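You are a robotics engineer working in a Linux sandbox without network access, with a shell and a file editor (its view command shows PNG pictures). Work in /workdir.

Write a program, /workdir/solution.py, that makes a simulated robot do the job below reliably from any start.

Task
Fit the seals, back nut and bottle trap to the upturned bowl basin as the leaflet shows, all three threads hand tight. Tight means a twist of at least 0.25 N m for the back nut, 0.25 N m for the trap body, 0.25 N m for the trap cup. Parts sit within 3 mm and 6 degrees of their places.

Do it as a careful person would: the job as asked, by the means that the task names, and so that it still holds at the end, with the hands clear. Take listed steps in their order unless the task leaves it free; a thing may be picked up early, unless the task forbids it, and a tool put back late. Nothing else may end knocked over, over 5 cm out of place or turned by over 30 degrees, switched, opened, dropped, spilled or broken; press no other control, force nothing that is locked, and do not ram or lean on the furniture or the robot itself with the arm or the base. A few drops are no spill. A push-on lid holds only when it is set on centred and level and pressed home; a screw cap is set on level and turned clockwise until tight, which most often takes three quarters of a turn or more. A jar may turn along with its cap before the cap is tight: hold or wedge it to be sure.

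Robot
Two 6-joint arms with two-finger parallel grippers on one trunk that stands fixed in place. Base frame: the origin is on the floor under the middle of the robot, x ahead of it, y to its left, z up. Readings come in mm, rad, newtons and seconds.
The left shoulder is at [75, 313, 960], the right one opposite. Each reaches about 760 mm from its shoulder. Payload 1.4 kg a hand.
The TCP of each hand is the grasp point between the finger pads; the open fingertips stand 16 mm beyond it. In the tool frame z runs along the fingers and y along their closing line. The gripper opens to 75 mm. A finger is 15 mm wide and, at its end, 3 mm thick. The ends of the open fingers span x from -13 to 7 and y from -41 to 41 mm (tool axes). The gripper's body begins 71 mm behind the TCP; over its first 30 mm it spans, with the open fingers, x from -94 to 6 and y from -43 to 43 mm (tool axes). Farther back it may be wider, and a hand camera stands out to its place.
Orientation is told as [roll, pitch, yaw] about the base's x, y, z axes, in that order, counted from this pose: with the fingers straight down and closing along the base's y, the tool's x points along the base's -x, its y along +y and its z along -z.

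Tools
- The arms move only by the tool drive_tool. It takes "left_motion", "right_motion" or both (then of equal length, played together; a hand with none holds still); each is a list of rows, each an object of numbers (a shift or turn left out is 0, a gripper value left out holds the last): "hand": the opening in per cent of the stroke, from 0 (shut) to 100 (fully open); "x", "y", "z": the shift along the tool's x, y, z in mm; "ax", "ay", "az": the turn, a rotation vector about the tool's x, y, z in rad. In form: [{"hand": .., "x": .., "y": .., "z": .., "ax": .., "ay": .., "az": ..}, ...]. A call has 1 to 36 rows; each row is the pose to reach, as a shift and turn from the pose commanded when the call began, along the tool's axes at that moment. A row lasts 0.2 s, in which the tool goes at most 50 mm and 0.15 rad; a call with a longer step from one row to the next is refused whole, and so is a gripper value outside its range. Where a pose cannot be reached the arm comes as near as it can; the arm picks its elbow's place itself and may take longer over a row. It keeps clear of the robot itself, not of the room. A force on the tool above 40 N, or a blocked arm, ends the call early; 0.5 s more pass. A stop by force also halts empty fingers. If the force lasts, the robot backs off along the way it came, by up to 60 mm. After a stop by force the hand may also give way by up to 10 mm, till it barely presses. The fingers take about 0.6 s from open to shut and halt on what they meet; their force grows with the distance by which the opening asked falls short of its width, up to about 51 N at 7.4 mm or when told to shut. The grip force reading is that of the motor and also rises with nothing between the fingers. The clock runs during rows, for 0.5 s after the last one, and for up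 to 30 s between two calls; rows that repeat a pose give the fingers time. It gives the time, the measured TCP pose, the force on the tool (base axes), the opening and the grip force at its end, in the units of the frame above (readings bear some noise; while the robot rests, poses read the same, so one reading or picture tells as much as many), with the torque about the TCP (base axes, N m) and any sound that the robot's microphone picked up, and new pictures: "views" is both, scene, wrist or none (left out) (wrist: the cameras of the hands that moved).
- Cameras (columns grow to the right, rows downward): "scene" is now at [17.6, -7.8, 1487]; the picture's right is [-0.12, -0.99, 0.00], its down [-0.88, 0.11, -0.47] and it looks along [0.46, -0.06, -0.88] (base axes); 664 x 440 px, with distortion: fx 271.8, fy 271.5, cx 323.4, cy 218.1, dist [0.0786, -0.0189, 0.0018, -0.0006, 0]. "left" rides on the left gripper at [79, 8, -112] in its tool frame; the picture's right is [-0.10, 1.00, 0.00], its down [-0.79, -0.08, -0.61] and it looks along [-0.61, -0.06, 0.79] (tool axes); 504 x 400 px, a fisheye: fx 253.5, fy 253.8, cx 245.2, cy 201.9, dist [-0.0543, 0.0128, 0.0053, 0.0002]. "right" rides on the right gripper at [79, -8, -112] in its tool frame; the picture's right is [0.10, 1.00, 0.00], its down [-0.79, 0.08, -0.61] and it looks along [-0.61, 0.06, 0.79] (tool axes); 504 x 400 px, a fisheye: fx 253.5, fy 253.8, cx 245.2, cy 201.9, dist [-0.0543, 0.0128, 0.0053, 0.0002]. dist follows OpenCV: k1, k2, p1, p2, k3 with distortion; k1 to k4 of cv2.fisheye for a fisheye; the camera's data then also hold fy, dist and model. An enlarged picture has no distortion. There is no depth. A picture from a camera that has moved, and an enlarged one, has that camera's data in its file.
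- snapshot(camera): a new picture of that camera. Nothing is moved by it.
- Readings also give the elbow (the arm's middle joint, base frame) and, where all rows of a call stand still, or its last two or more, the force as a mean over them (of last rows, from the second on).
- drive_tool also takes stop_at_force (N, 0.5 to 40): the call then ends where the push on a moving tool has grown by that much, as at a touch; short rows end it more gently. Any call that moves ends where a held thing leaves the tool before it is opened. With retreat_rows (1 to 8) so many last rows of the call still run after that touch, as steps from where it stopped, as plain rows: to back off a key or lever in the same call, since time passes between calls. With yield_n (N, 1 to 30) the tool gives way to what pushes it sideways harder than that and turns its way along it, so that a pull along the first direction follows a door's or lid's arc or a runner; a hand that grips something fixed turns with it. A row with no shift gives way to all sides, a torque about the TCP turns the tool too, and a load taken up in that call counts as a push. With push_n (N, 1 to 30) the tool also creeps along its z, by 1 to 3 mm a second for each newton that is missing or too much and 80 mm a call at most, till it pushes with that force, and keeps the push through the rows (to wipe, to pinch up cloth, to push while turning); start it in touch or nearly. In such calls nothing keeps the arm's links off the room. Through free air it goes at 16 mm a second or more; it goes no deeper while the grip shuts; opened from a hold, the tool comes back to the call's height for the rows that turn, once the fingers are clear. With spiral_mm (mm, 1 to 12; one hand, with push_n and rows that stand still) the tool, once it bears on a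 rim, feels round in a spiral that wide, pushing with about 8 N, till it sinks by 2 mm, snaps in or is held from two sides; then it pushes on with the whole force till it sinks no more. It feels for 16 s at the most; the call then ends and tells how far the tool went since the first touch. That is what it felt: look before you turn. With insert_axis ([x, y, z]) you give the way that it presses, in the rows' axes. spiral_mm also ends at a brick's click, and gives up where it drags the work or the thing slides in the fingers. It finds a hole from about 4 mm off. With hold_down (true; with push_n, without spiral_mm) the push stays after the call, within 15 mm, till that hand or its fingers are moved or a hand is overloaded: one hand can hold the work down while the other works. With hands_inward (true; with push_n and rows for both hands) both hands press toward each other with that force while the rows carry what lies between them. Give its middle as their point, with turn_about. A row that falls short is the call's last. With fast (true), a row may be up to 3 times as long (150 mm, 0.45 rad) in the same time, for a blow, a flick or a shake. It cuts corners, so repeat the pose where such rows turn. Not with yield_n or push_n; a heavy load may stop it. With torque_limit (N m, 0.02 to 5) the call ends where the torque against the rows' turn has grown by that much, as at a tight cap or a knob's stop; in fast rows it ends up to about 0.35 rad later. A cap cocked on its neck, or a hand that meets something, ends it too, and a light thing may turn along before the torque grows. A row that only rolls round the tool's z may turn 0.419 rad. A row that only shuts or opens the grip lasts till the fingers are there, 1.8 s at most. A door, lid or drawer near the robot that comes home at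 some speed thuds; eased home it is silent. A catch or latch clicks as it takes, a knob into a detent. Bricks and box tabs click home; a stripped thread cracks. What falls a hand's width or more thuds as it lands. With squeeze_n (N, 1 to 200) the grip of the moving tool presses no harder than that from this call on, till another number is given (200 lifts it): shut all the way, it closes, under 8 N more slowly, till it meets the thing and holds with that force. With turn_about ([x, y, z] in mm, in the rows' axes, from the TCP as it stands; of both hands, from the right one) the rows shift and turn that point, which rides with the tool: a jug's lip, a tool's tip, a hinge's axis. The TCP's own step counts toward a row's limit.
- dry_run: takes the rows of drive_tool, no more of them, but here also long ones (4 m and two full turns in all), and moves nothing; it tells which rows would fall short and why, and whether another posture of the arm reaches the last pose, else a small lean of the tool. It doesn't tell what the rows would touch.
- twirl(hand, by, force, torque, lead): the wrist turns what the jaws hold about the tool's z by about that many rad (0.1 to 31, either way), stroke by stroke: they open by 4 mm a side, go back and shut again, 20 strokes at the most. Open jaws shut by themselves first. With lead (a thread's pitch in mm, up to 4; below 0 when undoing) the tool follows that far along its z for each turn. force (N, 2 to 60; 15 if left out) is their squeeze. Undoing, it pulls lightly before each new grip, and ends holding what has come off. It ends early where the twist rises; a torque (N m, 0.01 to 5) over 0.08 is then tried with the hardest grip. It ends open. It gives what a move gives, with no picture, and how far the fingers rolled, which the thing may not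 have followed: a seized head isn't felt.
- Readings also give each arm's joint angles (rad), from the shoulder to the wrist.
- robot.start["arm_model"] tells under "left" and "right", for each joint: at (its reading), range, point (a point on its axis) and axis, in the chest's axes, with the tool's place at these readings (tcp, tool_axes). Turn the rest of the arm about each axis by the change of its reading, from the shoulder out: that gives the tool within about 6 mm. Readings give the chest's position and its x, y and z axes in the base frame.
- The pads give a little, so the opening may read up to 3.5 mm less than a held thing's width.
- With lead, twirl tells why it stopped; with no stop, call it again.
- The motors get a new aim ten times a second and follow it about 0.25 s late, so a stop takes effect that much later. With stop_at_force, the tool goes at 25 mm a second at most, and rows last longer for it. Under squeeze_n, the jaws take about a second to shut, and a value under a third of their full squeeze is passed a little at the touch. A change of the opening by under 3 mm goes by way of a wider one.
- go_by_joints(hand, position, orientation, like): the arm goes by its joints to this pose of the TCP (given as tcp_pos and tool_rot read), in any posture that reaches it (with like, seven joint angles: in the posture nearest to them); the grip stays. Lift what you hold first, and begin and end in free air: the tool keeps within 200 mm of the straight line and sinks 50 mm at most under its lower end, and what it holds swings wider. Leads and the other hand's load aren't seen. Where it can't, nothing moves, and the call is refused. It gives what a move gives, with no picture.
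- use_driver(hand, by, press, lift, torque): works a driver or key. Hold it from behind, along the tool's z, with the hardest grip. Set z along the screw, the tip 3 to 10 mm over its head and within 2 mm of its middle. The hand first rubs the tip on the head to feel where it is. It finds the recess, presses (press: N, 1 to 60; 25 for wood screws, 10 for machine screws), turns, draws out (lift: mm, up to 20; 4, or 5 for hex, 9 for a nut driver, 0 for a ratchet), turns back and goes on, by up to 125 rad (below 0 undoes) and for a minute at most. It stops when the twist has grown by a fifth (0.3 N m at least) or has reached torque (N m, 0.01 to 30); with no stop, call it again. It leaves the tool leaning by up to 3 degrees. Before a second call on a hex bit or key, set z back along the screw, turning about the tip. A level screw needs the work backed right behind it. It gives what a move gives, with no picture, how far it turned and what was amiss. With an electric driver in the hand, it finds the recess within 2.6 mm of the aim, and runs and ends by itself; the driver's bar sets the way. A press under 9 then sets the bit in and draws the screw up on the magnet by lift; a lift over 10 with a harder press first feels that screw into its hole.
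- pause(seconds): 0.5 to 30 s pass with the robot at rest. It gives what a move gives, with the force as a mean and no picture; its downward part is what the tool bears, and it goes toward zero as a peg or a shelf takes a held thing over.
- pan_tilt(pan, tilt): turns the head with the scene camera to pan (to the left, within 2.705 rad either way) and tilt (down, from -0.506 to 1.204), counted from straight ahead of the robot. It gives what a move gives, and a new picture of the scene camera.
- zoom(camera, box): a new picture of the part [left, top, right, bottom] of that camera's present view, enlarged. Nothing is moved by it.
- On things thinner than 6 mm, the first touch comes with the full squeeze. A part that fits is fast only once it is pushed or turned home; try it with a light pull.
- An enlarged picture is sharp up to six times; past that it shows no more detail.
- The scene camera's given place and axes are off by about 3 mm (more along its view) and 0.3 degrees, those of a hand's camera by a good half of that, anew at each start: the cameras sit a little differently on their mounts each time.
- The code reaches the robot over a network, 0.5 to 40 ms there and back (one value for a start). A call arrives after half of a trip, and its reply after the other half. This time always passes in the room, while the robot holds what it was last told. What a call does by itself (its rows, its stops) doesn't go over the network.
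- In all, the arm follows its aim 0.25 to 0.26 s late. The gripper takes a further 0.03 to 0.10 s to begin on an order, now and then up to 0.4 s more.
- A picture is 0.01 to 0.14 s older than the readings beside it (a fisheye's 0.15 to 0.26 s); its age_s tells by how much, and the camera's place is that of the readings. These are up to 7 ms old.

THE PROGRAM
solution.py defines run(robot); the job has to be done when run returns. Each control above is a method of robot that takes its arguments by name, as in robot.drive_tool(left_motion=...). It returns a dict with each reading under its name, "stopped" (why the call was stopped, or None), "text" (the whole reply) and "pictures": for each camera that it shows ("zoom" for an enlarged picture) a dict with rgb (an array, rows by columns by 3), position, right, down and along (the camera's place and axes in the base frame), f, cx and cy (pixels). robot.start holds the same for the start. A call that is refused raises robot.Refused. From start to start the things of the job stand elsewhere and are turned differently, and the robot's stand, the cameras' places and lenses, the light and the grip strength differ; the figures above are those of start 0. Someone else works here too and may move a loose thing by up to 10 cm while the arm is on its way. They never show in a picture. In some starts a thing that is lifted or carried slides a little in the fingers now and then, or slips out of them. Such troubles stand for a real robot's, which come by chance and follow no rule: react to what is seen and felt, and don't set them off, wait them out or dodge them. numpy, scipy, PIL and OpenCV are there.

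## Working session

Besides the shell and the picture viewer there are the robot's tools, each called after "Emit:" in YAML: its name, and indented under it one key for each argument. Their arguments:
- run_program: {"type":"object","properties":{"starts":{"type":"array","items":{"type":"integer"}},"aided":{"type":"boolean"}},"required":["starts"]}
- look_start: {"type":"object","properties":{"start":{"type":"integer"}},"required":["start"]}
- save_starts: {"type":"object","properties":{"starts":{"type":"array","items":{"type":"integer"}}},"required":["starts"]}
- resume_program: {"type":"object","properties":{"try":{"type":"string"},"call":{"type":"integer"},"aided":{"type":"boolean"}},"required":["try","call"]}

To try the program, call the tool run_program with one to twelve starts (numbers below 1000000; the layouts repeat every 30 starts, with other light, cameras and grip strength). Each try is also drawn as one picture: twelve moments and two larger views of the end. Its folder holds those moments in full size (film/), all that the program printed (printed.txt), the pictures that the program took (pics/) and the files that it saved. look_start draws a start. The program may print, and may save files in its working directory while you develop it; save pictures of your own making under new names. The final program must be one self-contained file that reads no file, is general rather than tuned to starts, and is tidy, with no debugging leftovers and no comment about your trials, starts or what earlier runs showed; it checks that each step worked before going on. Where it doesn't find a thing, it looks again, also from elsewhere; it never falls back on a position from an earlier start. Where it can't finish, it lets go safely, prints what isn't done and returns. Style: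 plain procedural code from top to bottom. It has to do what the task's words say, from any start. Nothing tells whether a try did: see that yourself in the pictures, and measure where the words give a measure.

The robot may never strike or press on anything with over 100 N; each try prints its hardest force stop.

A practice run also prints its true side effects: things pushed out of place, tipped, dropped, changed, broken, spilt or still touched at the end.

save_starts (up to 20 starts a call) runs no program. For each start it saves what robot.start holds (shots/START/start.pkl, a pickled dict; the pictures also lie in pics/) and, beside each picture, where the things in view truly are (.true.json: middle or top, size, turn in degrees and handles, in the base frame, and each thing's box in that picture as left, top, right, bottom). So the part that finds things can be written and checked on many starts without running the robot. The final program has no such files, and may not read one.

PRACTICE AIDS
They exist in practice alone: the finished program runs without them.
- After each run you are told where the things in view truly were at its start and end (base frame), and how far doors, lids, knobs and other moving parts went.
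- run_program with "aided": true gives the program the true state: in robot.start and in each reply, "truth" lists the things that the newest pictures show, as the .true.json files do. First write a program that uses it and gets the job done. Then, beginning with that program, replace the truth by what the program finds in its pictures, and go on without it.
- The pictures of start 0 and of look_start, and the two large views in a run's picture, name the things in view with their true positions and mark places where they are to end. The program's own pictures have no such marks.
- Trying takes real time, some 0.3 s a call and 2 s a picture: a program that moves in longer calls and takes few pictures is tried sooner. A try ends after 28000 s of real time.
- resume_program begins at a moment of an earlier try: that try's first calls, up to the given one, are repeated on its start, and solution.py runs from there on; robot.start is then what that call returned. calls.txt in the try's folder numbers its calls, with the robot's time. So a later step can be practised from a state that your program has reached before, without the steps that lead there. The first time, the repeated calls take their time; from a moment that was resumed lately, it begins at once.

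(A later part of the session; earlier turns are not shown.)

```bash
cd /workdir/dev; cat p2_shapes.py p3_vision.py p4_arm.py
```

```text
# ---------------------------------------------------------------- shapes

# Mixes of log red, green and blue that are higher on a part than on whatever lies behind it.
TINTS = {"plain": (0, 0, 0), "black": (-0.3, -0.3, -0.3), "blue": (-1, 0, 1), "red": (1, -1, 0),
         "green": (-1, 1, 0), "brass": (0.5, 0.5, -1), "white": (0.6, -0.2, 0.3)}

# A finger from root to tip: tool z, tool x of its sloping back, thickness.
FINGER = np.array([(-62, -60, 27), (-10, -23, 7), (5, -13, 4.4), (16, -4, 2.6)], float)
# A finger's outline as the hand camera sees it: up its outer edge, over the tip, down its back.
FINGER_OUTLINE = np.array([(7, 12.9, -25), (7, 8.65, -15), (7, 7.05, -10), (7, 2.7, 14.3), (7, 2.3, 15), (7, 1.0, 15),
                           (-6.5, 0, 13), (-13.6, 0, 5), (-20.8, 0, -5), (-29.8, 0, -20)])


def lathe(tint, outline, flats=0.0):
    """A turned shape from its half section, listed anticlockwise.

    Each corner is (radius, height, weight of its circle, weight of the flank that follows);
    a circle of negative weight lies on a rounded face and shows only as an outline.
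    With flats, the outside is cut to a hexagon of that half width.
    """
    outline = np.array(outline, float)
    corners = outline[:, :2]
    runs = np.roll(corners, -1, 0) - corners
    normals = unit(runs[:, ::-1] * [1, -1])
    creases, flanks = [np.zeros((0, 13))], [np.zeros((0, 5))]
    for index, (r, z, circle, flank) in enumerate(outline):
        if circle:
            angles = np.linspace(0, 2 * math.pi, int(min(r, 45) * 3), endpoint=False)
            out = np.c_[np.cos(angles), np.sin(angles), 0 * angles]
            faces = [out * normal[0] + UP * normal[1] for normal in normals[[index - 1, index]]]
            creases.append(np.c_[out * r + UP * z, np.cross(UP, out), faces[0], faces[1], 0 * angles + circle])
        if flank:
            count = max(1, round(length(runs[index]) / 2))
            spots = corners[index] + runs[index] * (np.arange(count)[:, None] + 0.5) / count
            flanks.append(np.c_[spots, np.tile([*normals[index], flank], (count, 1))])
    height = corners[:, 1].max()
    for angle in np.arange(6 if flats else 0) * 60 * DEG:
        out, along = turn(z=angle)[:, 0], turn(z=angle)[:, 1]
        for share in np.linspace(-0.5, 0.5, 13):
            for z, face in ((0, -UP), (height, UP)):
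                creases.append([np.r_[(out + along * share) * flats + UP * z, along, out, face, 1]])
        for z in np.linspace(0, height, 7)[1:-1]:
            corner = (out + along * 0.566) * flats + UP * z
            creases.append([np.r_[corner, UP, out, turn(z=angle + 60 * DEG)[:, 0], 1]])
    section = np.zeros((int(height * 5) + 6, int(corners[:, 0].max() * 5) + 4), np.uint8)
    cv2.fillPoly(section, [np.round(corners * 5 + [0, 2]).astype(np.int32)], 1)
    section = cv2.erode(section, np.ones((5, 5), np.uint8)) > 0
    creases = np.vstack(creases)
    return {"tint": tint, "flats": flats, "height": height, "radius": corners[:, 0].max(), "section": section,
            "creases": np.split(creases[:, :12], 4, axis=1) + [creases[:, 12]], "flanks": np.vstack(flanks)}


def finger_pair(opening):
    """The outlines of both fingers as a shape that can be located."""
    creases = []
    for side in (-1, 1):
        corners = (FINGER_OUTLINE + [-0.7, opening / 2, 0.2]) * [1, side, 1]
        for index, (start, end) in enumerate(zip(corners, corners[1:])):
            faces = [1, 0, 0, 0, side * (index < 4), 0.3] if index < 5 else [0, -side, 0, -1, 0, 0.5]
            count = 0 if index == 5 else 12 if index == 4 else int(length(end - start))
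            creases += [np.r_[point, unit(end - start), faces, 1] for point in np.linspace(start, end, count)]
    creases = np.array(creases)
    return {"tint": "black", "flats": 0.0, "section": np.zeros((1, 1), bool), "flanks": np.zeros((0, 5)),
            "creases": np.split(creases[:, :12], 4, axis=1) + [creases[:, 12]]}


def ring(tint, inner, outer, height):
    return lathe(tint, [(inner, 0, 1, 0), (outer, 0, 1, 1), (outer, height, 1, 0), (inner, height, 1, 0)])


DOME = np.array([(118.0, 0.0), (114.9, 7.6), (112.9, 15.1), (111.1, 22.4), (108.7, 29.5), (104.9, 36.1),
                 (99.9, 42.0), (94.3, 47.2), (88.3, 51.8), (82.1, 55.8), (75.8, 59.2), (69.2, 61.9),
                 (62.6, 64.0), (56.0, 65.3), (49.3, 65.8), (42.6, 65.6)])
BOSS_TOP, TAIL_TOP = 74.0, 114.0
BASIN = [
    (lathe("white", [(0, 0, 0, 0)] + [(r, z, -1, 0.4) for r, z in DOME] + [(0, 64, 0, 0)]), frame()),
    (lathe("plain", [(0, 0, 0, 0), (45.0, 0, 0.5, 0), (43.15, 6.3, 0.5, 0), (0, 6.3, 0, 0)]), frame(UP * 67.7)),
    (lathe("brass", [(16.25, 0, 0, 0), (20.78, 0, 1, 1), (20.78, 37.9, 0.5, 0), (19.6, 40, 1, 0),
                     (17.2, 40, 0, 0), (16.25, 39, 1, 0)]), frame(UP * BOSS_TOP))]

SHAPES = {
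    "thick seal": lathe("black", [(21.3, 0.2, 1, 0), (28.5, 0.2, 1, 1), (28.5, 8.9, 0.5, 0), (22.3, 8.9, -1, 0),
                                  (21.3, 7.9, 0.5, 0)]),
    "slip washer": ring("blue", 22.05, 28.5, 4.0),
    "back nut": lathe("brass", [(21.55, 0, 1, 0), (29.4, 0, 0, 0), (29.4, 11.5, 0, 0), (21.55, 11.5, 1, 0)], 25.5),
    "stepped washer": lathe("red", [(12.05, 0, 1, 0), (14.9, 0, 1, 1), (14.9, 6.9, 0, 0), (20.5, 6.9, 1, 1),
                                    (20.5, 10.9, 1, 0), (12.05, 10.9, 1, 0)]),
    "trap body": lathe("plain", [(21, 0, 0, 0), (27.5, 0, 1, 1), (27.5, 48.9, 1, 0), (22.9, 49.4, 0, 1),
                                 (22.9, 64.5, -1, 0), (21.65, 65.7, 1, 0), (16.7, 65.7, 1, 0), (15.2, 64.2, 1, 0),
                                 (15.2, 20, 0, 0), (21, 20, 0, 0)]),
    "dip tube": lathe("plain", [(12, 0, 0, 0), (14.5, 0, 1, 1), (14.5, 61, -1, 0), (13.5, 62, -1, 0), (12, 62, 1, 0)]),
    "cup seal": ring("green", 24.1, 27.5, 3.9),
    "trap cup": lathe("plain", [(24, 0, 0, 0), (28.7, 0, 1, 1), (28.5, 47.5, 0, 0), (28.3, 48.8, -1, 0),
                                (27.1, 51, -1, 0), (24.9, 52.3, -1, 0), (0, 52.5, 0, 0), (0, 50, 0, 0),
                                (24, 50, 0, 0)])}

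# ---------------------------------------------------------------- seeing a known shape

def camera_pose(picture):
    axes = np.array([picture["right"], picture["down"], picture["along"]], float).T
    return frame(picture["position"], turn(*turn_vector(axes)))


def project(picture, points):
    """Pixels of points; the small distortion of a wide picture is left out."""
    local = apply(inverse(camera_pose(picture)), points)
    across = length(local[..., :2])[..., None] + 1e-9
    if picture.get("model") == "fisheye":
        spread = np.arctan2(across, local[..., 2:]) / across
    else:
        spread = 1 / np.maximum(local[..., 2:], 1.0)
    return local[..., :2] * spread * picture["f"] + [picture["cx"], picture["cy"]]


def in_solid(shape, local):
    """Whether points, given in a shape's own axes, lie in its material."""
    if "opening" in shape:
        x, y, z = local[..., 0], abs(local[..., 1]) - shape["opening"] / 2, local[..., 2]
        back = np.interp(z, FINGER[:, 0], FINGER[:, 1])
        thick = np.interp(z, FINGER[:, 0], FINGER[:, 2])
        finger = (z < 18) & (x < 9.5) & (x > back - 3) & (y > -2) & (y < thick + 2.5)
        return finger | ((z < -58) & (x < 8) & (y < 30))
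    section = shape["section"]
    row = np.clip((local[..., 2] * 5 + 2).astype(int), 0, section.shape[0] - 1)
    column = np.minimum((np.hypot(local[..., 0], local[..., 1]) * 5).astype(int), section.shape[1] - 1)
    inside = section[row, column]
    if shape["flats"]:
        for angle in (0, 60 * DEG, 120 * DEG):
            reach = abs(local[..., 0] * math.cos(angle) + local[..., 1] * math.sin(angle))
            inside = inside & (reach < shape["flats"] - 0.3)
    return inside


def blocked(things, points, directions):
    """Whether the ray from each point runs into one of the things (pairs of shape and pose)."""
    steps = np.r_[np.arange(0.8, 30, 1.2), np.arange(30, 130, 3.0)]
    rays = np.float32(points[:, None] + directions[:, None] * steps[:, None])
    hit = np.zeros(len(points), bool)
    for shape, pose in things if len(points) else ():
        hit |= in_solid(shape, cv2.transform(rays, inverse(pose)[:3])).any(1)
    return hit


def shape_edges(shape, eye):
    """Points on the edges of a shape seen from eye: place, tangent, outward side, weight.

    The outward side is zero on a crease, where both faces are turned to the eye.
    """
    points, tangents, first, second, weights = shape["creases"]
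    sight = eye - points
    first_seen, second_seen = (first * sight).sum(1) > 0, (second * sight).sum(1) > 0
    outward = (first + second) * (first_seen != second_seen)[:, None]
    seen = np.where(weights > 0, first_seen | second_seen, first_seen != second_seen)
    rows = [np.c_[points, tangents, outward, abs(weights)][seen]]
    r, z, normal_r, normal_z, weight = shape["flanks"].T
    cosine = (r * normal_r - normal_z * (eye[2] - z)) / (normal_r * math.hypot(eye[0], eye[1]) + 1e-9)
    for side in (-1, 1):
        angle = math.atan2(eye[1], eye[0]) + side * np.arccos(np.clip(cosine, -1, 1))
        points = np.c_[r * np.cos(angle), r * np.sin(angle), z]
        normals = np.c_[normal_r * np.cos(angle), normal_r * np.sin(angle), normal_z]
        rows.append(np.c_[points, unit(np.cross(normals, eye - points)), normals, weight][abs(cosine) < 1])
    return np.vstack(rows)


def contour(picture, group, pose, blockers=()):
    """The visible edges of a rigid group (pairs of shape and placing), in the group's axes.

    Where a coloured shape stands against another colour, its edge carries that tint.
    """
    eye = np.array(picture["position"], float)
    things = [(shape, pose @ placing) for shape, placing in group] + list(blockers)
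    height, width = picture["rgb"].shape[:2]
    rows = []
    for shape, placing in group:
        place = pose @ placing
        edges = shape_edges(shape, apply(inverse(place), eye))
        points = apply(place, edges[:, :3])
        pixels = project(picture, points)
        keep = ((pixels > 4) & (pixels < [width - 5, height - 5])).all(1)
        keep[keep] = ~blocked(things, points[keep], unit(eye - points[keep]))
        edges, points = edges[keep], points[keep]
        alike = [thing for thing in things if thing[0]["tint"] == shape["tint"]]
        tinted = edges[:, 6:9].any(1) & ~blocked(alike, points, unit(points - eye))
        weights = edges[:, 9] * np.where(tinted | (shape["tint"] == "plain"), 1.0, 0.4)
        tint = np.where(tinted, list(TINTS).index(shape["tint"]), 0)
        axes = placing[:3, :3].T
        rows.append(np.c_[apply(placing, edges[:, :3]), edges[:, 3:6] @ axes, edges[:, 6:9] @ axes, weights, tint])
    return np.vstack(rows)


def edge_pixels(picture, edges, pose):
    """Pixels of the edges and their normals in the picture, pointing out of the shape."""
    points = apply(pose, edges[:, :3])
    tangents, outward = edges[:, 3:6] @ pose[:3, :3].T, edges[:, 6:9] @ pose[:3, :3].T
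    across = unit(np.cross(tangents, points - picture["position"]))
    across *= np.where((across * outward).sum(1) < 0, -1, 1)[:, None]
    pixels, ahead, aside = project(picture, np.array([points, points + 0.1 * tangents, points + 0.1 * across]))
    normals = unit((ahead - pixels)[:, ::-1] * [1, -1])
    return pixels, normals * np.where((normals * (aside - pixels)).sum(1) < 0, -1, 1)[:, None]


def edge_fields(rgb, blur, tints):
    """For each tint, a field whose product with an edge's key is near 1 on such an edge."""
    colour = np.log(cv2.GaussianBlur(rgb.astype(np.float32), (0, 0), blur) + 15)
    slopes = [cv2.Sobel(colour, -1, 1, 0, scale=blur / 3.2), cv2.Sobel(colour, -1, 0, 1, scale=blur / 3.2)]
    fields = np.zeros((len(TINTS),) + rgb.shape[:2] + (2,), np.float32)
    for index, mix in enumerate(TINTS.values()):
        if index in tints and index:
            gx, gy = (slope @ np.float32(mix) for slope in slopes)
            fields[index] = np.dstack([gx, gy]) / -np.sqrt(gx * gx + gy * gy + 0.07 ** 2)[..., None]
        elif index in tints:
            gx, gy = (cv2.transform(slope, 2.5 * np.eye(3) - 0.5) for slope in slopes)
            xx, yy, xy = (product @ np.full(3, 1 / 3, np.float32) for product in (gx * gx, gy * gy, gx * gy))
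            fields[0] = np.dstack([xx - yy, 2 * xy]) / (xx + yy + 0.05 ** 2)[..., None]
    return fields


def edge_keys(edges, normals):
    x, y = normals[..., 0], normals[..., 1]
    doubled = np.stack([x * x - y * y, 2 * x * y], -1)
    return np.where(edges[:, 10:] > 0, normals, doubled) * edges[:, 9:10] / edges[:, 9].sum()


def search(picture, edges, pose, spread, slant, spin, depths=True):
    """The likeliest poses on a grid of shifts, distances, leans and spins around a guess."""
    camera = camera_pose(picture)
    middle = apply(pose, edges[:, :3].mean(0))
    sight = middle - camera[:3, 3]
    per_mm = picture["f"] / (sight @ camera[:3, 2])
    shrink = min(1.0, 1.25 / per_mm)
    small = cv2.resize(picture["rgb"], None, fx=shrink, fy=shrink, interpolation=cv2.INTER_AREA)
    reach = int(spread * per_mm * shrink) + 1
    edges = edges[::len(edges) // 160 + 1]
    fields = edge_fields(small, 1.0, set(edges[:, 10]))
    fields = np.pad(fields, ((0, 0), (reach, reach), (reach, reach), (0, 0)))
    windows = np.lib.stride_tricks.sliding_window_view(fields, (2 * reach + 1,) * 2, axis=(1, 2))
    shifts = np.arange(-reach, reach + 1)
    remoteness = (shifts[:, None] ** 2 + shifts ** 2) / reach ** 2
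    count = round(spread / (0.03 * length(sight))) * depths
    leans = [(0, 0)]
    if slant > 1.5 * DEG:
        for size in np.linspace(0, slant, int(slant / (4 * DEG)) + 2)[1:]:
            around = np.linspace(0, 2 * math.pi, 7 + 6 * int(size / (5 * DEG)))[:-1]
            leans += [(size * math.cos(a), size * math.sin(a)) for a in around]
    found = []
    for depth in np.linspace(-spread, spread, 2 * count + 1) if count else [0]:
        for lean_x, lean_y in leans:
            for angle in np.arange(-(spin // (7.5 * DEG)), spin // (7.5 * DEG) + 1) * 7.5 * DEG:
                rotation = turn(lean_x, lean_y) @ pose[:3, :3] @ turn(z=angle)
                trial = frame(middle + depth * unit(sight) - rotation @ edges[:, :3].mean(0), rotation)
                pixels, normals = edge_pixels(picture, edges, trial)
                u, v = np.clip((pixels + 0.5) * shrink, 0, np.array(small.shape[1::-1]) - 1).astype(int).T
                keys = edge_keys(edges, normals).astype(np.float32)
                scores = np.tensordot(keys, windows[edges[:, 10].astype(int), v, u], 2) - 0.03 * remoteness
                row, column = np.unravel_index(scores.argmax(), scores.shape)
                shift = camera[:3, :2] @ [shifts[column], shifts[row]] / (per_mm * shrink)
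                swing = turn(*np.cross(sight, shift) / (sight @ sight) * (len(leans) > 1))
                centre = middle + depth * unit(sight) + shift * (1 + depth / length(sight))
                found.append((scores.max(), frame(centre - swing @ rotation @ edges[:, :3].mean(0), swing @ rotation)))
    found.sort(key=lambda entry: -entry[0])
    best = []
    for _, trial in found:
        if len(best) < 5 and all(length(gap(trial, other) * [1, 1, 1, 50, 50, 50]) > 4.5 for other in best):
            best.append(trial)
    return best


def measure_edges(smooth, edges, pixels, normals, window):
    """How far along its normal each edge lies in the picture, and how clear it is (0 to 1)."""
    offsets = np.arange(-window - 1.5, window + 1.6, 0.5)
    along = normals[:, ::-1] * [1, -1]
    profile = 0
    for aside in (-1.5, 0, 1.5):
        spots = ((pixels + aside * along)[:, None] + normals[:, None] * offsets[:, None]).astype(np.float32)
        profile = profile + cv2.remap(smooth, spots, None, cv2.INTER_CUBIC, borderMode=cv2.BORDER_REPLICATE) / 3
    profile = np.maximum(profile, 0) + 15
    change = (profile[:, 4:] - profile[:, :-4]) / profile.mean((1, 2))[:, None, None]
    offsets = offsets[2:-2]
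    strength = length(cv2.transform(change, 2 * np.eye(3) - 1 / 3))
    mixes = np.array(list(TINTS.values()), float)[edges[:, 10].astype(int)]
    fall = np.einsum("noc,nc->no", np.log(profile[:, :-4] / profile[:, 4:]), mixes)
    clarity = np.where(edges[:, 10:] > 0, np.clip(fall / (abs(fall) + 0.05), 0, 1), strength / (strength + 0.05))
    peak = (strength[:, 1:-1] >= strength[:, :-2]) & (strength[:, 1:-1] > strength[:, 2:])
    merit = peak * (clarity ** 2)[:, 1:-1] * np.exp(-0.7 * (offsets[1:-1] / window) ** 2)
    rows, best = np.arange(len(edges)), merit.argmax(1) + 1
    before, top, after = strength[rows, best - 1], strength[rows, best], strength[rows, best + 1]
    fine = np.clip(0.25 * (after - before) / (2 * top - before - after + 1e-9), -0.25, 0.25)
    return offsets[best] + fine, clarity[rows, best] * (merit.max(1) > 0)


def refine(picture, group, pose, guess, doubt, blockers):
    """Pull a pose onto the picture's edges; doubt is how far each of its six terms may leave guess."""
    smooth = cv2.GaussianBlur(picture["rgb"].astype(np.float32), (0, 0), 0.8)
    per_mm = picture["f"] / length(pose[:3, 3] - picture["position"])
    deltas = np.diag([0.1, 0.1, 0.1, 0.002, 0.002, 0.002])
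    for stage, window in enumerate((2.5, 1.8, 1.3, 1.0, 0.8, 0.6, 0.5, 0.4)):
        window = max(1.5, window * per_mm)
        if stage in (0, 4):
            edges = contour(picture, group, pose, blockers)
        if len(edges) < 25:
            return pose, 0.0, np.zeros((6, 6))
        pixels, normals = edge_pixels(picture, edges, pose)
        offsets, clarity = measure_edges(smooth, edges, pixels, normals, window)
        moved = project(picture, np.array([apply(nudged(pose, delta), edges[:, :3]) for delta in deltas]))
        slopes = ((moved - pixels) * normals).sum(2).T / deltas.diagonal()
        step = np.zeros(6)
        for _ in range(4):
            misses = offsets - slopes @ step
            weights = edges[:, 9] * clarity / (1 + (misses / (0.3 * window)) ** 2)
            firmness = slopes.T @ (slopes * weights[:, None]) / 4
            pull = slopes.T @ (weights * offsets) / 4 + gap(pose, guess) / doubt ** 2
            step = np.linalg.solve(firmness + np.diag(doubt ** -2), pull)
        pose = nudged(pose, step)
    hits = np.minimum(1, clarity / 0.6) / (1 + (misses / max(0.8, 0.25 * per_mm)) ** 4)
    return pose, np.average(hits, weights=edges[:, 9]), firmness


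def locate(picture, group, guess, spread, slant, blockers=(), spin=0.0):
    """Find a group within spread (mm), slant and spin (rad) of a guess.

    Gives its pose, the share of its edges that the picture bears out, and the firmness
    (inverse covariance) of the pose.
    """
    edges = contour(picture, group, guess, blockers)
    if len(edges) < 25:
        return guess, 0.0, np.zeros((6, 6))
    doubt = np.array([spread, spread, spread, slant, slant, max(spin, 0.02)])
    trials = search(picture, edges, guess, spread, slant, spin)
    return max((refine(picture, group, trial, guess, doubt, blockers) for trial in trials), key=lambda fit: fit[1])


# ---------------------------------------------------------------- the arms

ARM_FOOT = {"left": np.array([60.0, 300.0, 960.0]), "right": np.array([60.0, -300.0, 960.0])}
SHOULDER, UPPER_ARM, FOREARM, WRIST, HAND = 20.0, 264.0, np.array([245.0, 0, 60]), 74.0, np.array([44.0, 0, 166.3])
JOINT_LOW = np.array([-2.58, -1.53, 0.03, -1.53, 0.03, -2.05])
JOINT_HIGH = np.array([2.58, 2.05, 3.05, 1.53, 3.10, 2.05])
FINGERS_DOWN = np.diag([-1.0, 1.0, -1.0])
LINK_MASS = np.array([0.0, 1.2, 0.9, 0.45, 0.35, 0.75])
MEAN_TORQUES = np.array([0.0, 9.5, 4.7, 0.5, 0.0, 0.0])


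def chain(hand, joints):
    """The tool's pose, and a point and an axis for each of the six joints."""
    a = turn(z=joints[0])
    b = a @ turn(y=joints[1])
    c = b @ turn(y=joints[2] - math.pi / 2)
    d = c @ turn(y=joints[3] - math.pi / 2)
    tool = d @ turn(x=math.pi / 2 - joints[4]) @ turn(z=-joints[5]) @ FINGERS_DOWN
    points = np.cumsum([ARM_FOOT[hand], a[:, 0] * SHOULDER, b[:, 2] * UPPER_ARM, c @ FOREARM,
                        -d[:, 2] * WRIST, np.zeros(3)], 0)
    axes = np.array([UP, a[:, 1], a[:, 1], a[:, 1], -d[:, 0], tool[:, 2]])
    return frame(points[5] + tool @ HAND, tool), points, axes


def joints_for(hand, pose, zeros=0.0):
    """Joint angles for a tool pose, and the room (mm) left to the arm's reach and to its motors' limits."""
    wrist = apply(pose, -HAND) - ARM_FOOT[hand]
    base = math.atan2(wrist[1], wrist[0])
    rest = turn(z=-base) @ pose[:3, :3] @ FINGERS_DOWN
    pitch = math.atan2(rest[0, 2], rest[2, 2])
    out = math.hypot(wrist[0], wrist[1]) + WRIST * math.sin(pitch) - SHOULDER
    up = wrist[2] + WRIST * math.cos(pitch)
    lower = length(FOREARM)
    room = UPPER_ARM + lower - math.hypot(out, up)
    span = min(max(math.hypot(out, up), 20), UPPER_ARM + lower - 0.01)
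    shoulder = math.atan2(out, up) - math.acos((UPPER_ARM ** 2 + span ** 2 - lower ** 2) / (2 * UPPER_ARM * span))
    elbow = (math.pi + math.atan2(FOREARM[2], FOREARM[0])
             - math.acos((UPPER_ARM ** 2 + lower ** 2 - span ** 2) / (2 * UPPER_ARM * lower)))
    joints = np.array([base, shoulder, elbow, pitch - shoulder - elbow + math.pi,
                       math.acos(min(1.0, max(-1.0, -rest[1, 2]))), -math.atan2(rest[1, 0], rest[1, 1])])
    return joints, min(room, 100 * np.minimum(joints - zeros - JOINT_LOW, JOINT_HIGH - joints + zeros).min())


def weight_torques(tool, points, axes):
    """The torque (N m) that the links' weight puts on each joint."""
    middles = np.vstack([(points[:5] + points[1:]) / 2, apply(tool, (-38, 0, -95))])
    levers = np.triu(np.ones((6, 6)))[:, :, None] * (middles - points[:, None])
    return (np.cross(np.einsum("jkc,k->jc", levers, LINK_MASS), -UP * 0.00981) * axes).sum(1)
```

```bash
cd /workdir/dev; cat p5_motion.py p6_survey.py
```

```text
# ---------------------------------------------------------------- moving an arm

# The play between each motor and its link, and the lead of the aim that takes it up.
PLAY = np.array([0.11, 0.0, 0.0, 0.05, 0.14, 0.12]) * DEG
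PLAY_LEAD = np.array([0.15, 1.0, 1.0, 0.8, 0.45, 0.5]) * DEG
FRICTION_LAG = np.array([[-0.38, -1.3, -1.05, -0.8, -0.7, -0.65], [0.38, 1.25, 0.8, 0.8, 0.7, 0.65]]) * DEG
STIFFNESS = np.array([80.0, 80.0, 80.0, 10.0, 10.0, 10.0])
WEIGHTS = {None: 0.0, "back nut": 0.7, "trap body": 2.0, "trap cup": 1.6}
# Doubts about an arm: joint zeros, joint sag per N m, the foot's place.
ARM_DOUBT = np.r_[np.array([0.5, 0.5, 0.5, 2.6, 1.4, 2.1, 0, 0.06, 0.12, 0.5, 0.6, 0]) * DEG, 12, 4, 6]


def new_arm(robot, hand):
    """All that is known of one arm; terms correct its readings and are learnt as it looks."""
    rotation = Rotation.from_euler("xyz", robot.start[hand + "_tool_rot"]).as_matrix() @ FINGERS_DOWN
    tool = frame(robot.start[hand + "_tcp_pos"], rotation)
    lens = robot.start["pictures"][hand]
    joints = joints_for(hand, tool)[0]
    arm = {"robot": robot, "hand": hand, "lens": lens, "mount": inverse(tool) @ camera_pose(lens),
           "aim": joints, "read": joints, "slack": np.zeros(6), "lag": FRICTION_LAG.copy(),
           "terms": np.zeros(15), "doubt": np.diag(ARM_DOUBT ** 2), "idle twists": [0.15],
           "parked": True, "load": None, "hold": None}
    take_readings(arm, robot.start)
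    return arm


def take_readings(arm, reply):
    read = np.delete(np.array(reply[arm["hand"] + "_joint angles"], float), 2)
    if arm["hand"] == "left":
        read = read * [-1, 1, 1, 1, -1, -1] + [0, 0, 0, 0, math.pi, 0]
    trailing = np.clip(arm["slack"][0] - read[0] + arm["read"][0], -PLAY[0], PLAY[0])
    arm["slack"] = np.r_[trailing, (-PLAY * np.clip((arm["aim"] - read) / PLAY_LEAD, -1, 1))[1:]]
    arm["read"], arm["opening"] = read, reply[arm["hand"] + "_gripper_width"]
    arm["reply"] = reply


def bend(arm, joints, terms):
    """How far the joints truly stand from their readings."""
    return terms[:6] + terms[6:12] * (weight_torques(*chain(arm["hand"], joints)) - MEAN_TORQUES)


def joints_now(arm, terms=None):
    return arm["read"] + arm["slack"] + bend(arm, arm["read"], arm["terms"] if terms is None else terms)


def tool_now(arm, terms=None):
    terms = arm["terms"] if terms is None else terms
    return frame(terms[12:15]) @ chain(arm["hand"], joints_now(arm, terms))[0]


def camera_now(arm, terms=None):
    return tool_now(arm, terms) @ arm["mount"]


def joints_at(arm, pose):
    return joints_for(arm["hand"], frame(-arm["terms"][12:15]) @ pose)[0]


def room_at(arm, pose):
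    """The room (mm) left at a tool pose; an arm shakes near full stretch, be it true or only read so."""
    as_read = joints_for(arm["hand"], frame(-arm["terms"][12:15]) @ pose, arm["terms"][:6])[1]
    return min(as_read, joints_for(arm["hand"], pose)[1])


def tool_at(arm, joints):
    return frame(arm["terms"][12:15]) @ chain(arm["hand"], joints)[0]


def push_lead(arm, joints, push=0.0):
    """The lead of the aim that bears the hand's load and makes the fingertips push with a force (N, base axes)."""
    tool, points, axes = chain(arm["hand"], joints)
    force = UP * WEIGHTS.get(arm["load"], 0.25) + push
    return (np.cross(apply(tool, (0, 0, 10)) - points, force / 1000) * axes).sum(1) / STIFFNESS


def resting(arm, aim, place):
    """The aim taken back so near to the joints' place that friction holds them still."""
    middle = place + arm["lag"].mean(0) + push_lead(arm, place)
    return np.clip(aim, middle + 0.4 * FRICTION_LAG[0], middle + 0.4 * FRICTION_LAG[1])


def anchor_aim(arm):
    """Give the arm an absolute aim at which it stays put, as rows only count from the last one."""
    aim = np.clip(resting(arm, arm["aim"], arm["read"]), JOINT_LOW, JOINT_HIGH)
    tool = chain(arm["hand"], aim)[0]
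    angles = Rotation.from_matrix(tool[:3, :3] @ FINGERS_DOWN).as_euler("xyz")
    with contextlib.suppress(arm["robot"].Refused):
        reply = arm["robot"].go_by_joints(hand=arm["hand"], position=tool[:3, 3].tolist(), orientation=angles.tolist(),
                                          like=list(arm["reply"][arm["hand"] + "_joint angles"]))
        arm["aim"] = aim
        take_readings(arm, reply)


def send(arm, aims, grip=None, **options):
    """Play a list of joint aims as rows; gives True if a torque limit ended them, and raises at any other stop."""
    poses, last = [], arm["aim"]
    for aim in np.clip(aims, JOINT_LOW, JOINT_HIGH):
        step = gap(chain(arm["hand"], last)[0], chain(arm["hand"], aim)[0])
        count = int(max(length(step[:3]) / 42, length(step[3:]) / 0.13, abs(aim - last).max() / 0.2)) + 1
        poses += list(np.linspace(last, aim, count + 1)[1:])
        last = aim
    for first in range(0, len(poses), 36):
        back, rows = inverse(chain(arm["hand"], arm["aim"])[0]), []
        for aim in poses[first:first + 36]:
            step = gap(np.eye(4), back @ chain(arm["hand"], aim)[0])
            rows.append(dict(zip(("x", "y", "z", "ax", "ay", "az"), step.tolist())))
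            if grip is not None:
                rows[-1]["hand"] = min(100.0, grip / 0.75)
        reply = arm["robot"].drive_tool(**{arm["hand"] + "_motion": rows}, **options)
        arm["aim"] = aim
        take_readings(arm, reply)
        if reply["stopped"] or "out of reach" in reply["text"]:
            say('STOP', reply["stopped"], [l for l in reply["text"].split('\n') if 'reach' in l])
            arm["aim"] = arm["read"]
            anchor_aim(arm)
            if "torque_limit" in options and "torque" in (reply["stopped"] or ""):
                return True
            raise RuntimeError(reply["stopped"] or "the arm can't get there")
    return False


def follow(arm, path, push=0.0, rest=False, **options):
    """Run through true joint angles, leading each joint by the lag that its friction causes.

    Gives whether a torque limit ended it, and for each joint the place it was sent to and the way it last went.
    """
    place, aims, ways = joints_now(arm), [], np.zeros(6)
    still = resting(arm, arm["aim"], arm["read"]) - push_lead(arm, place)
    for joints in path:
        moving = abs(joints - place) > 0.12 * DEG
        ways = np.where(moving, np.sign(joints - place), ways)
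        lead = np.where(ways > 0, arm["lag"][1], arm["lag"][0])
        if not aims:
            aims.append(np.where(moving, arm["read"] + lead, still) + push_lead(arm, place))
        place = np.where(moving, joints, place)
        motors = np.where(ways != 0, place - bend(arm, place, arm["terms"]) + ways * PLAY, arm["read"])
        aims.append(np.where(ways != 0, motors + lead, still) + push_lead(arm, place, push))
    stopped = send(arm, aims + aims[-1:] * 2 + [resting(arm, aims[-1], motors)] * rest, **options)
    if len(path) > 8 and ways[0]:
        arm["slack"][0] = -ways[0] * PLAY[0]
    return stopped, place, ways


def drive(arm, path, **options):
    """Follow a path through free air to rest, see that the arm got there, and learn the lags from where it ends."""
    for _ in range(2):
        _, place, ways = follow(arm, path, rest=True, **options)
        end = tool_at(arm, place)
        if length(gap(tool_now(arm), end)[:3]) < 15:
            arm["lag"] += 0.2 * np.clip(place - joints_now(arm), -0.6 * DEG, 0.6 * DEG) * [ways < 0, ways > 0]
            arm["lag"] = np.clip(arm["lag"], FRICTION_LAG[0] * [[1.5], [-0.45]], FRICTION_LAG[1] * [[-0.45], [1.5]])
            say('  far', gap(tool_now(arm), end)[:3]) if length(gap(tool_now(arm), end)[:3]) > 9 else None
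            return
        say('  FAR', gap(tool_now(arm), end)[:3], np.degrees(place - joints_now(arm)))
        anchor_aim(arm)
        path = line(arm, end, 8)
    raise RuntimeError("the arm is held up")


def line(arm, end, pace=25.0, start=None):
    """Joint angles along the straight line to a tool pose, at most pace (mm) apart."""
    start = tool_now(arm) if start is None else start
    step = gap(start, end)
    count = int(max(length(step[:3]) / pace, length(step[3:]) / (0.005 * pace))) + 1
    return [joints_at(arm, nudged(start, step * share)) for share in np.linspace(0, 1, count + 1)[1:]]


def settle(arm, pose, tolerance=0.7, point=(0, 0, 8)):
    """Edge a point of the tool onto its place in a pose by short pulses, mostly of the wrist."""
    weights = np.array([1, 1, 0.5, 30, 30, 15])
    reluctance = np.diag([400, 170, 130, 25, 25, 60])
    least = np.array([0.15, 0.07, 0.07, 0.06, 0.06, 0.25]) * DEG
    extra = np.zeros((2, 6))
    for _ in range(8):
        now = tool_now(arm)
        miss = gap(now @ frame(point), pose @ frame(point)) * weights
        _, points, axes = chain(arm["hand"], joints_now(arm))
        slopes = np.c_[np.cross(axes, apply(now, point) - points), axes].T * weights[:, None]
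        used = np.ones(6, bool)
        for _ in range(3):
            step = np.linalg.lstsq(np.vstack([slopes * used, reluctance]), np.r_[miss, np.zeros(6)], rcond=None)[0]
            used &= abs(step) > least
        if not used.any() or max(length(miss[:3]), length(miss[3:])) < tolerance:
            break
        step, side, before = step * used, np.array([step < 0, step > 0]) & used, joints_now(arm)
        motors = arm["read"] + (arm["slack"] + step + np.sign(step) * PLAY) * used
        aim = np.where(used, motors + ((arm["lag"] + extra) * side).sum(0) + push_lead(arm, before), arm["aim"])
        send(arm, [aim] * (2 if abs(step).max() < 0.25 * DEG else 3) + [resting(arm, aim, motors)])
        share = (joints_now(arm) - before) / np.where(used, step, 1)
        extra += side * np.sign(step) * np.select([share < 0.4, share > 1.5], [0.15 * DEG, -0.15 * DEG])


def hand_picture(arm, middle, radius):
    """An enlarged picture of a place from the hand camera, which it shows where it is believed to be."""
    camera = camera_now(arm)
    placed = {"position": camera[:3, 3], "right": camera[:3, 0], "down": camera[:3, 1], "along": camera[:3, 2]}
    lens = {**arm["lens"], **placed}
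    half = lens["f"] * math.atan(radius / length(middle - camera[:3, 3]))
    size = np.array(lens["rgb"].shape[1::-1])
    centre = np.clip(project(lens, middle), half, size - half)
    reply = arm["robot"].zoom(camera=arm["hand"], box=np.r_[centre - half, centre + half].tolist())
    return {**reply["pictures"]["zoom"], **placed}


def learn(arm, seen, firmness, anchor, noise):
    """Correct an arm's terms by the sight of a level thing known to stand within noise (mm, by axis) of anchor.

    Gives the thing's pose as the corrected arm sees it.
    """
    local = inverse(camera_now(arm)) @ seen

    def error(terms):
        pose = camera_now(arm, terms) @ local
        return np.r_[pose[:3, 3] - anchor, -pose[1, 2], pose[0, 2]]

    blur = np.linalg.inv(firmness + np.diag([0.01, 0.01, 0.01, 30, 30, 30]))[:5, :5]
    blur += np.diag([*noise, 0.3 * DEG, 0.3 * DEG]) ** 2
    miss = error(arm["terms"])
    slopes = np.array([error(arm["terms"] + 1e-4 * row) - miss for row in np.eye(15)]).T / 1e-4
    gain = arm["doubt"] @ slopes.T @ np.linalg.inv(slopes @ arm["doubt"] @ slopes.T + blur)
    arm["terms"] = arm["terms"] - gain @ miss
    arm["doubt"] = arm["doubt"] - gain @ slopes @ arm["doubt"]
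    return camera_now(arm) @ local


# ---------------------------------------------------------------- surveying the table

ORDER = ["thick seal", "slip washer", "back nut", "stepped washer", "trap body", "dip tube", "cup seal", "trap cup"]
WASHERS = ["slip washer", "stepped washer", "cup seal"]
BOARD_TOP, RIB_TOP = 9.0, 15.0
ROUGH_TABLE_HEIGHT = 730.0


def least_match(name):
    """The share of its edges that a part on the table shows at the least; the cup mirrors the table."""
    return 0.42 if name == "trap cup" else 0.55


def on_level(picture, pixels, height):
    """Where the rays through pixels meet the level plane at a height."""
    camera = camera_pose(picture)
    slopes = (np.asarray(pixels, float) - [picture["cx"], picture["cy"]]) / picture["f"]
    rays = slopes @ camera[:3, :2].T + camera[:3, 2]
    return camera[:3, 3] + rays * (height - camera[2, 3]) / np.minimum(rays[..., 2:], -0.05)


def disc(radius):
    return cv2.getStructuringElement(cv2.MORPH_ELLIPSE, (2 * int(radius) + 1,) * 2)


def opened(mask, radius):
    """The mask without whatever is too narrow for a disc."""
    return cv2.morphologyEx(mask, cv2.MORPH_OPEN, disc(radius))


def largest_patch(mask):
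    _, labels, sizes, _ = cv2.connectedComponentsWithStats(np.uint8(mask))
    return np.uint8(labels == 1 + sizes[1:, cv2.CC_STAT_AREA].argmax())


def head_view(robot, pan):
    """An undistorted picture from the head, with masks of the bare table and of large and small things on it."""
    picture = robot.pan_tilt(pan=pan, tilt=1.0)["pictures"]["scene"]
    lens = np.array([[picture["f"], 0, picture["cx"]], [0, picture["fy"], picture["cy"]], [0, 0, 1]])
    rgb = cv2.GaussianBlur(cv2.undistort(picture["rgb"], lens, np.array(picture["dist"], float)), (0, 0), 0.7)
    colour = np.log(rgb + 15.0)
    green = colour[..., 1] - colour[..., 0]
    table = np.uint8(green > np.percentile(green, [45, 92]) @ [0.55, 0.45])
    outline = cv2.convexHull(cv2.findNonZero(largest_patch(opened(table, 2))))
    top = cv2.fillConvexPoly(np.zeros_like(table), outline, 1)
    even = abs(colour - np.log(cv2.medianBlur(rgb, 35) + 15.0)).max(2) < 0.25
    bare = largest_patch(opened(top & table & even, 1))
    per_mm = picture["f"] / (picture["position"][2] - ROUGH_TABLE_HEIGHT)
    large = opened(top & opened(1 - bare, 55 * per_mm), 30 * per_mm)
    small = cv2.erode(top, disc(3)) & (1 - bare) & (1 - cv2.dilate(large, disc(18 * per_mm)))
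    return {**picture, "rgb": rgb, "per_mm": per_mm, "bare": bare, "large": large, "small": small}


def bare_share(view, middle, radius):
    """How much of a level circle on the table is seen to be bare."""
    angles = np.linspace(0, 2 * math.pi, 24, endpoint=False)
    pixels = project(view, middle + radius * np.c_[np.cos(angles), np.sin(angles), 0 * angles])
    columns, rows = np.clip(np.round(pixels), 0, np.array(view["bare"].shape[::-1]) - 1).astype(int).T
    return view["bare"][rows, columns].mean()


def peaks(field, least, apart):
    """Pixels of the highest places in a field, some way apart."""
    field, found = field.copy(), []
    while field.max() > least and len(found) < 40:
        found.append(cv2.minMaxLoc(field)[3])
        cv2.circle(field, found[-1], int(apart), 0, -1)
    return found


def head_picture(robot, view, middle, radius):
    half = view["f"] * radius / length(middle - view["position"])
    centre = np.clip(project(view, middle), half, np.array(view["bare"].shape[::-1]) - half)
    return robot.zoom(camera="scene", box=np.r_[centre - half, centre + half].tolist())["pictures"]["zoom"]


def cropped(picture, middle, radius):
    """The piece of a picture about a place, or None if it doesn't show all of it."""
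    half = picture["f"] * radius / ((middle - picture["position"]) @ picture["along"])
    left, top, right, bottom = (np.tile(project(picture, middle), 2) + [-half, -half, half, half]).astype(int)
    if min(left, top) < 0 or bottom > picture["rgb"].shape[0] or right > picture["rgb"].shape[1]:
        return None
    return {**picture, "rgb": picture["rgb"][top:bottom, left:right], "cx": picture["cx"] - left, "cy": picture["cy"] - top}


def stack_group(world):
    return BASIN + [(SHAPES[name], pose) for name, pose in world["fitted"].items()]


def find_basin(robot, world, view):
    """The basin is a wide round thing with bare table about it; its size tells the table's height."""
    middles = peaks(cv2.distanceTransform(view["large"], cv2.DIST_L2, 5), 50 * view["per_mm"], 90 * view["per_mm"])
    guesses = [on_level(view, pixel, ROUGH_TABLE_HEIGHT + 25) - UP * 25 for pixel in middles]
    for guess in sorted(guesses, key=lambda place: -bare_share(view, place, 155))[:4]:
        picture = head_picture(robot, view, guess + UP * 40, 160)
        seen, quality, _ = locate(picture, stack_group(world), frame(guess), 70, 0.3 * DEG)
        note('basin',pic=picture,seen=seen,q=quality)
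        if quality > 0.45:
            return frame(seen[:3, 3])
    return None


def fit_standing(view, picture, name, middle, table):
    """The likeliest place of a part near the line of sight through middle, and how sure it is."""
    shape = SHAPES[name]
    group, half, spin = [(shape, frame())], UP * shape["height"] / 2, 30 * DEG if shape["flats"] else 0.0
    level = table + RIB_TOP * (name in WASHERS)

    def standing(point):
        return on_level(picture, project(picture, point), level + half[2]) - half

    guess = frame(standing(middle))
    edges = contour(picture, group, guess)
    if len(edges) < 25:
        return 0.0, guess
    trial = search(picture, edges, guess, 32, 0.0, spin, depths=False)[0]
    trial[:3, 3] = standing(trial[:3, 3] + half)
    seen, quality, _ = refine(picture, group, trial, trial, np.array([9, 9, 1, 0.005, 0.005, spin + 0.001]), ())
    if name not in WASHERS:
        quality *= min(1.0, 0.35 + bare_share(view, seen[:3, 3], 45))
    elif bare_share(view, seen[:3, 3], 38) > 0.6:
        level = table
    return quality, frame(standing(seen[:3, 3] + half), turn(z=heading(seen)))


def try_shapes(robot, view, table, fits):
    """Add to each part's list of fits how well its shape matches each small thing in a view."""
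    pictures, thickness = [], cv2.GaussianBlur(np.float32(view["small"]), (0, 0), 16 * view["per_mm"])
    for spot in peaks(thickness, 0.25, 42 * view["per_mm"]):
        middle = on_level(view, spot, table + 15)
        if min(length(middle - foot) for foot in ARM_FOOT.values()) > 850:
            continue
        picture = next(filter(None, (cropped(picture, middle, 72) for picture in pictures)), None)
        if picture is None:
            pictures.append(head_picture(robot, view, middle, 170))
            picture = cropped(pictures[-1], middle, 72) or pictures[-1]
        for name in fits:
            fits[name].append(fit_standing(view, picture, name, middle, table))


def share_out(fits):
    """The best fit for each part, with no two parts in one place."""
    shares = []
    for order in (list(fits), list(fits)[::-1]):
        taken = {}
        for name in order:
            free = [fit for fit in fits[name] if fit[0] > 0.4
                    and all(length(gap(fit[1], other[1])[:2]) > 36 for other in taken.values())]
            if free:
                taken[name] = max(free, key=lambda fit: fit[0])
        shares.append(taken)
    return max(shares, key=lambda taken: sum(fit[0] for fit in taken.values()))


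def map_fixtures(world, view):
    """Cover the robot's own plate, the foot of the leaflet and the washers' board with upright cylinders."""
    table = world["basin"][2, 3]
    rows = [(43.0, y, 120.0, 900.0) for y in np.arange(-360, 361, 45)]
    pixels = np.argwhere(view["large"])[:, ::-1]
    beyond = on_level(view, pixels, table + 25) - apply(world["basin"], UP * 25)
    pixels = pixels[(length(beyond) > 165) & (length(beyond) < 450) & (beyond[:, 0] > -100)]
    for column in np.unique(pixels[:, 0])[::8]:
        foot = on_level(view, (column, pixels[pixels[:, 0] == column, 1].max()), table)
        rows.append((*(foot + 30 * unit((foot - view["position"]) * [1, 1, 0]))[:2], 30.0, table + 270))
    world["fixtures"] = np.array(rows)
    row = np.array([world["loose"][name][:2, 3] for name in WASHERS
                    if name in world["loose"] and world["loose"][name][2, 3] > table + BOARD_TOP])
    if len(row) == len(WASHERS):
        along = np.linalg.svd(row - row.mean(0))[2]
        world["ribs"] = math.atan2(along[0, 1], along[0, 0])
        world["board"] = np.array([(*(row.mean(0) + [u, v] @ along), 20.0, table + BOARD_TOP)
                                   for u in np.linspace(-102, 102, 9) for v in (-25, 25)])


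def survey(robot, world, pans):
    """Find the basin and the loose parts with the head, turning it through pans until all are clearly seen."""
    fits, basin = {name: [] for name in ORDER if name not in world["fitted"]}, None
    for pan in pans:
        view = head_view(robot, pan)
        if basin is None:
            basin = find_basin(robot, world, view)
            if basin is None:
                continue
            world["basin"], world["view"] = basin, view
        try_shapes(robot, view, basin[2, 3], fits)
        found = share_out(fits)
        world["loose"] = {name: fit[1] for name, fit in found.items()}
        map_fixtures(world, world["view"])
        note('view', view=view, found=found)
        say('survey', pan, basin[:3, 3], [(name[:7], fit[1][:3, 3].round(), round(float(fit[0]), 2)) for name, fit in found.items()])
        if all(name in found and found[name][0] > least_match(name) for name in fits):
            break
    if basin is None:
        raise RuntimeError("the basin is nowhere to be seen")
```

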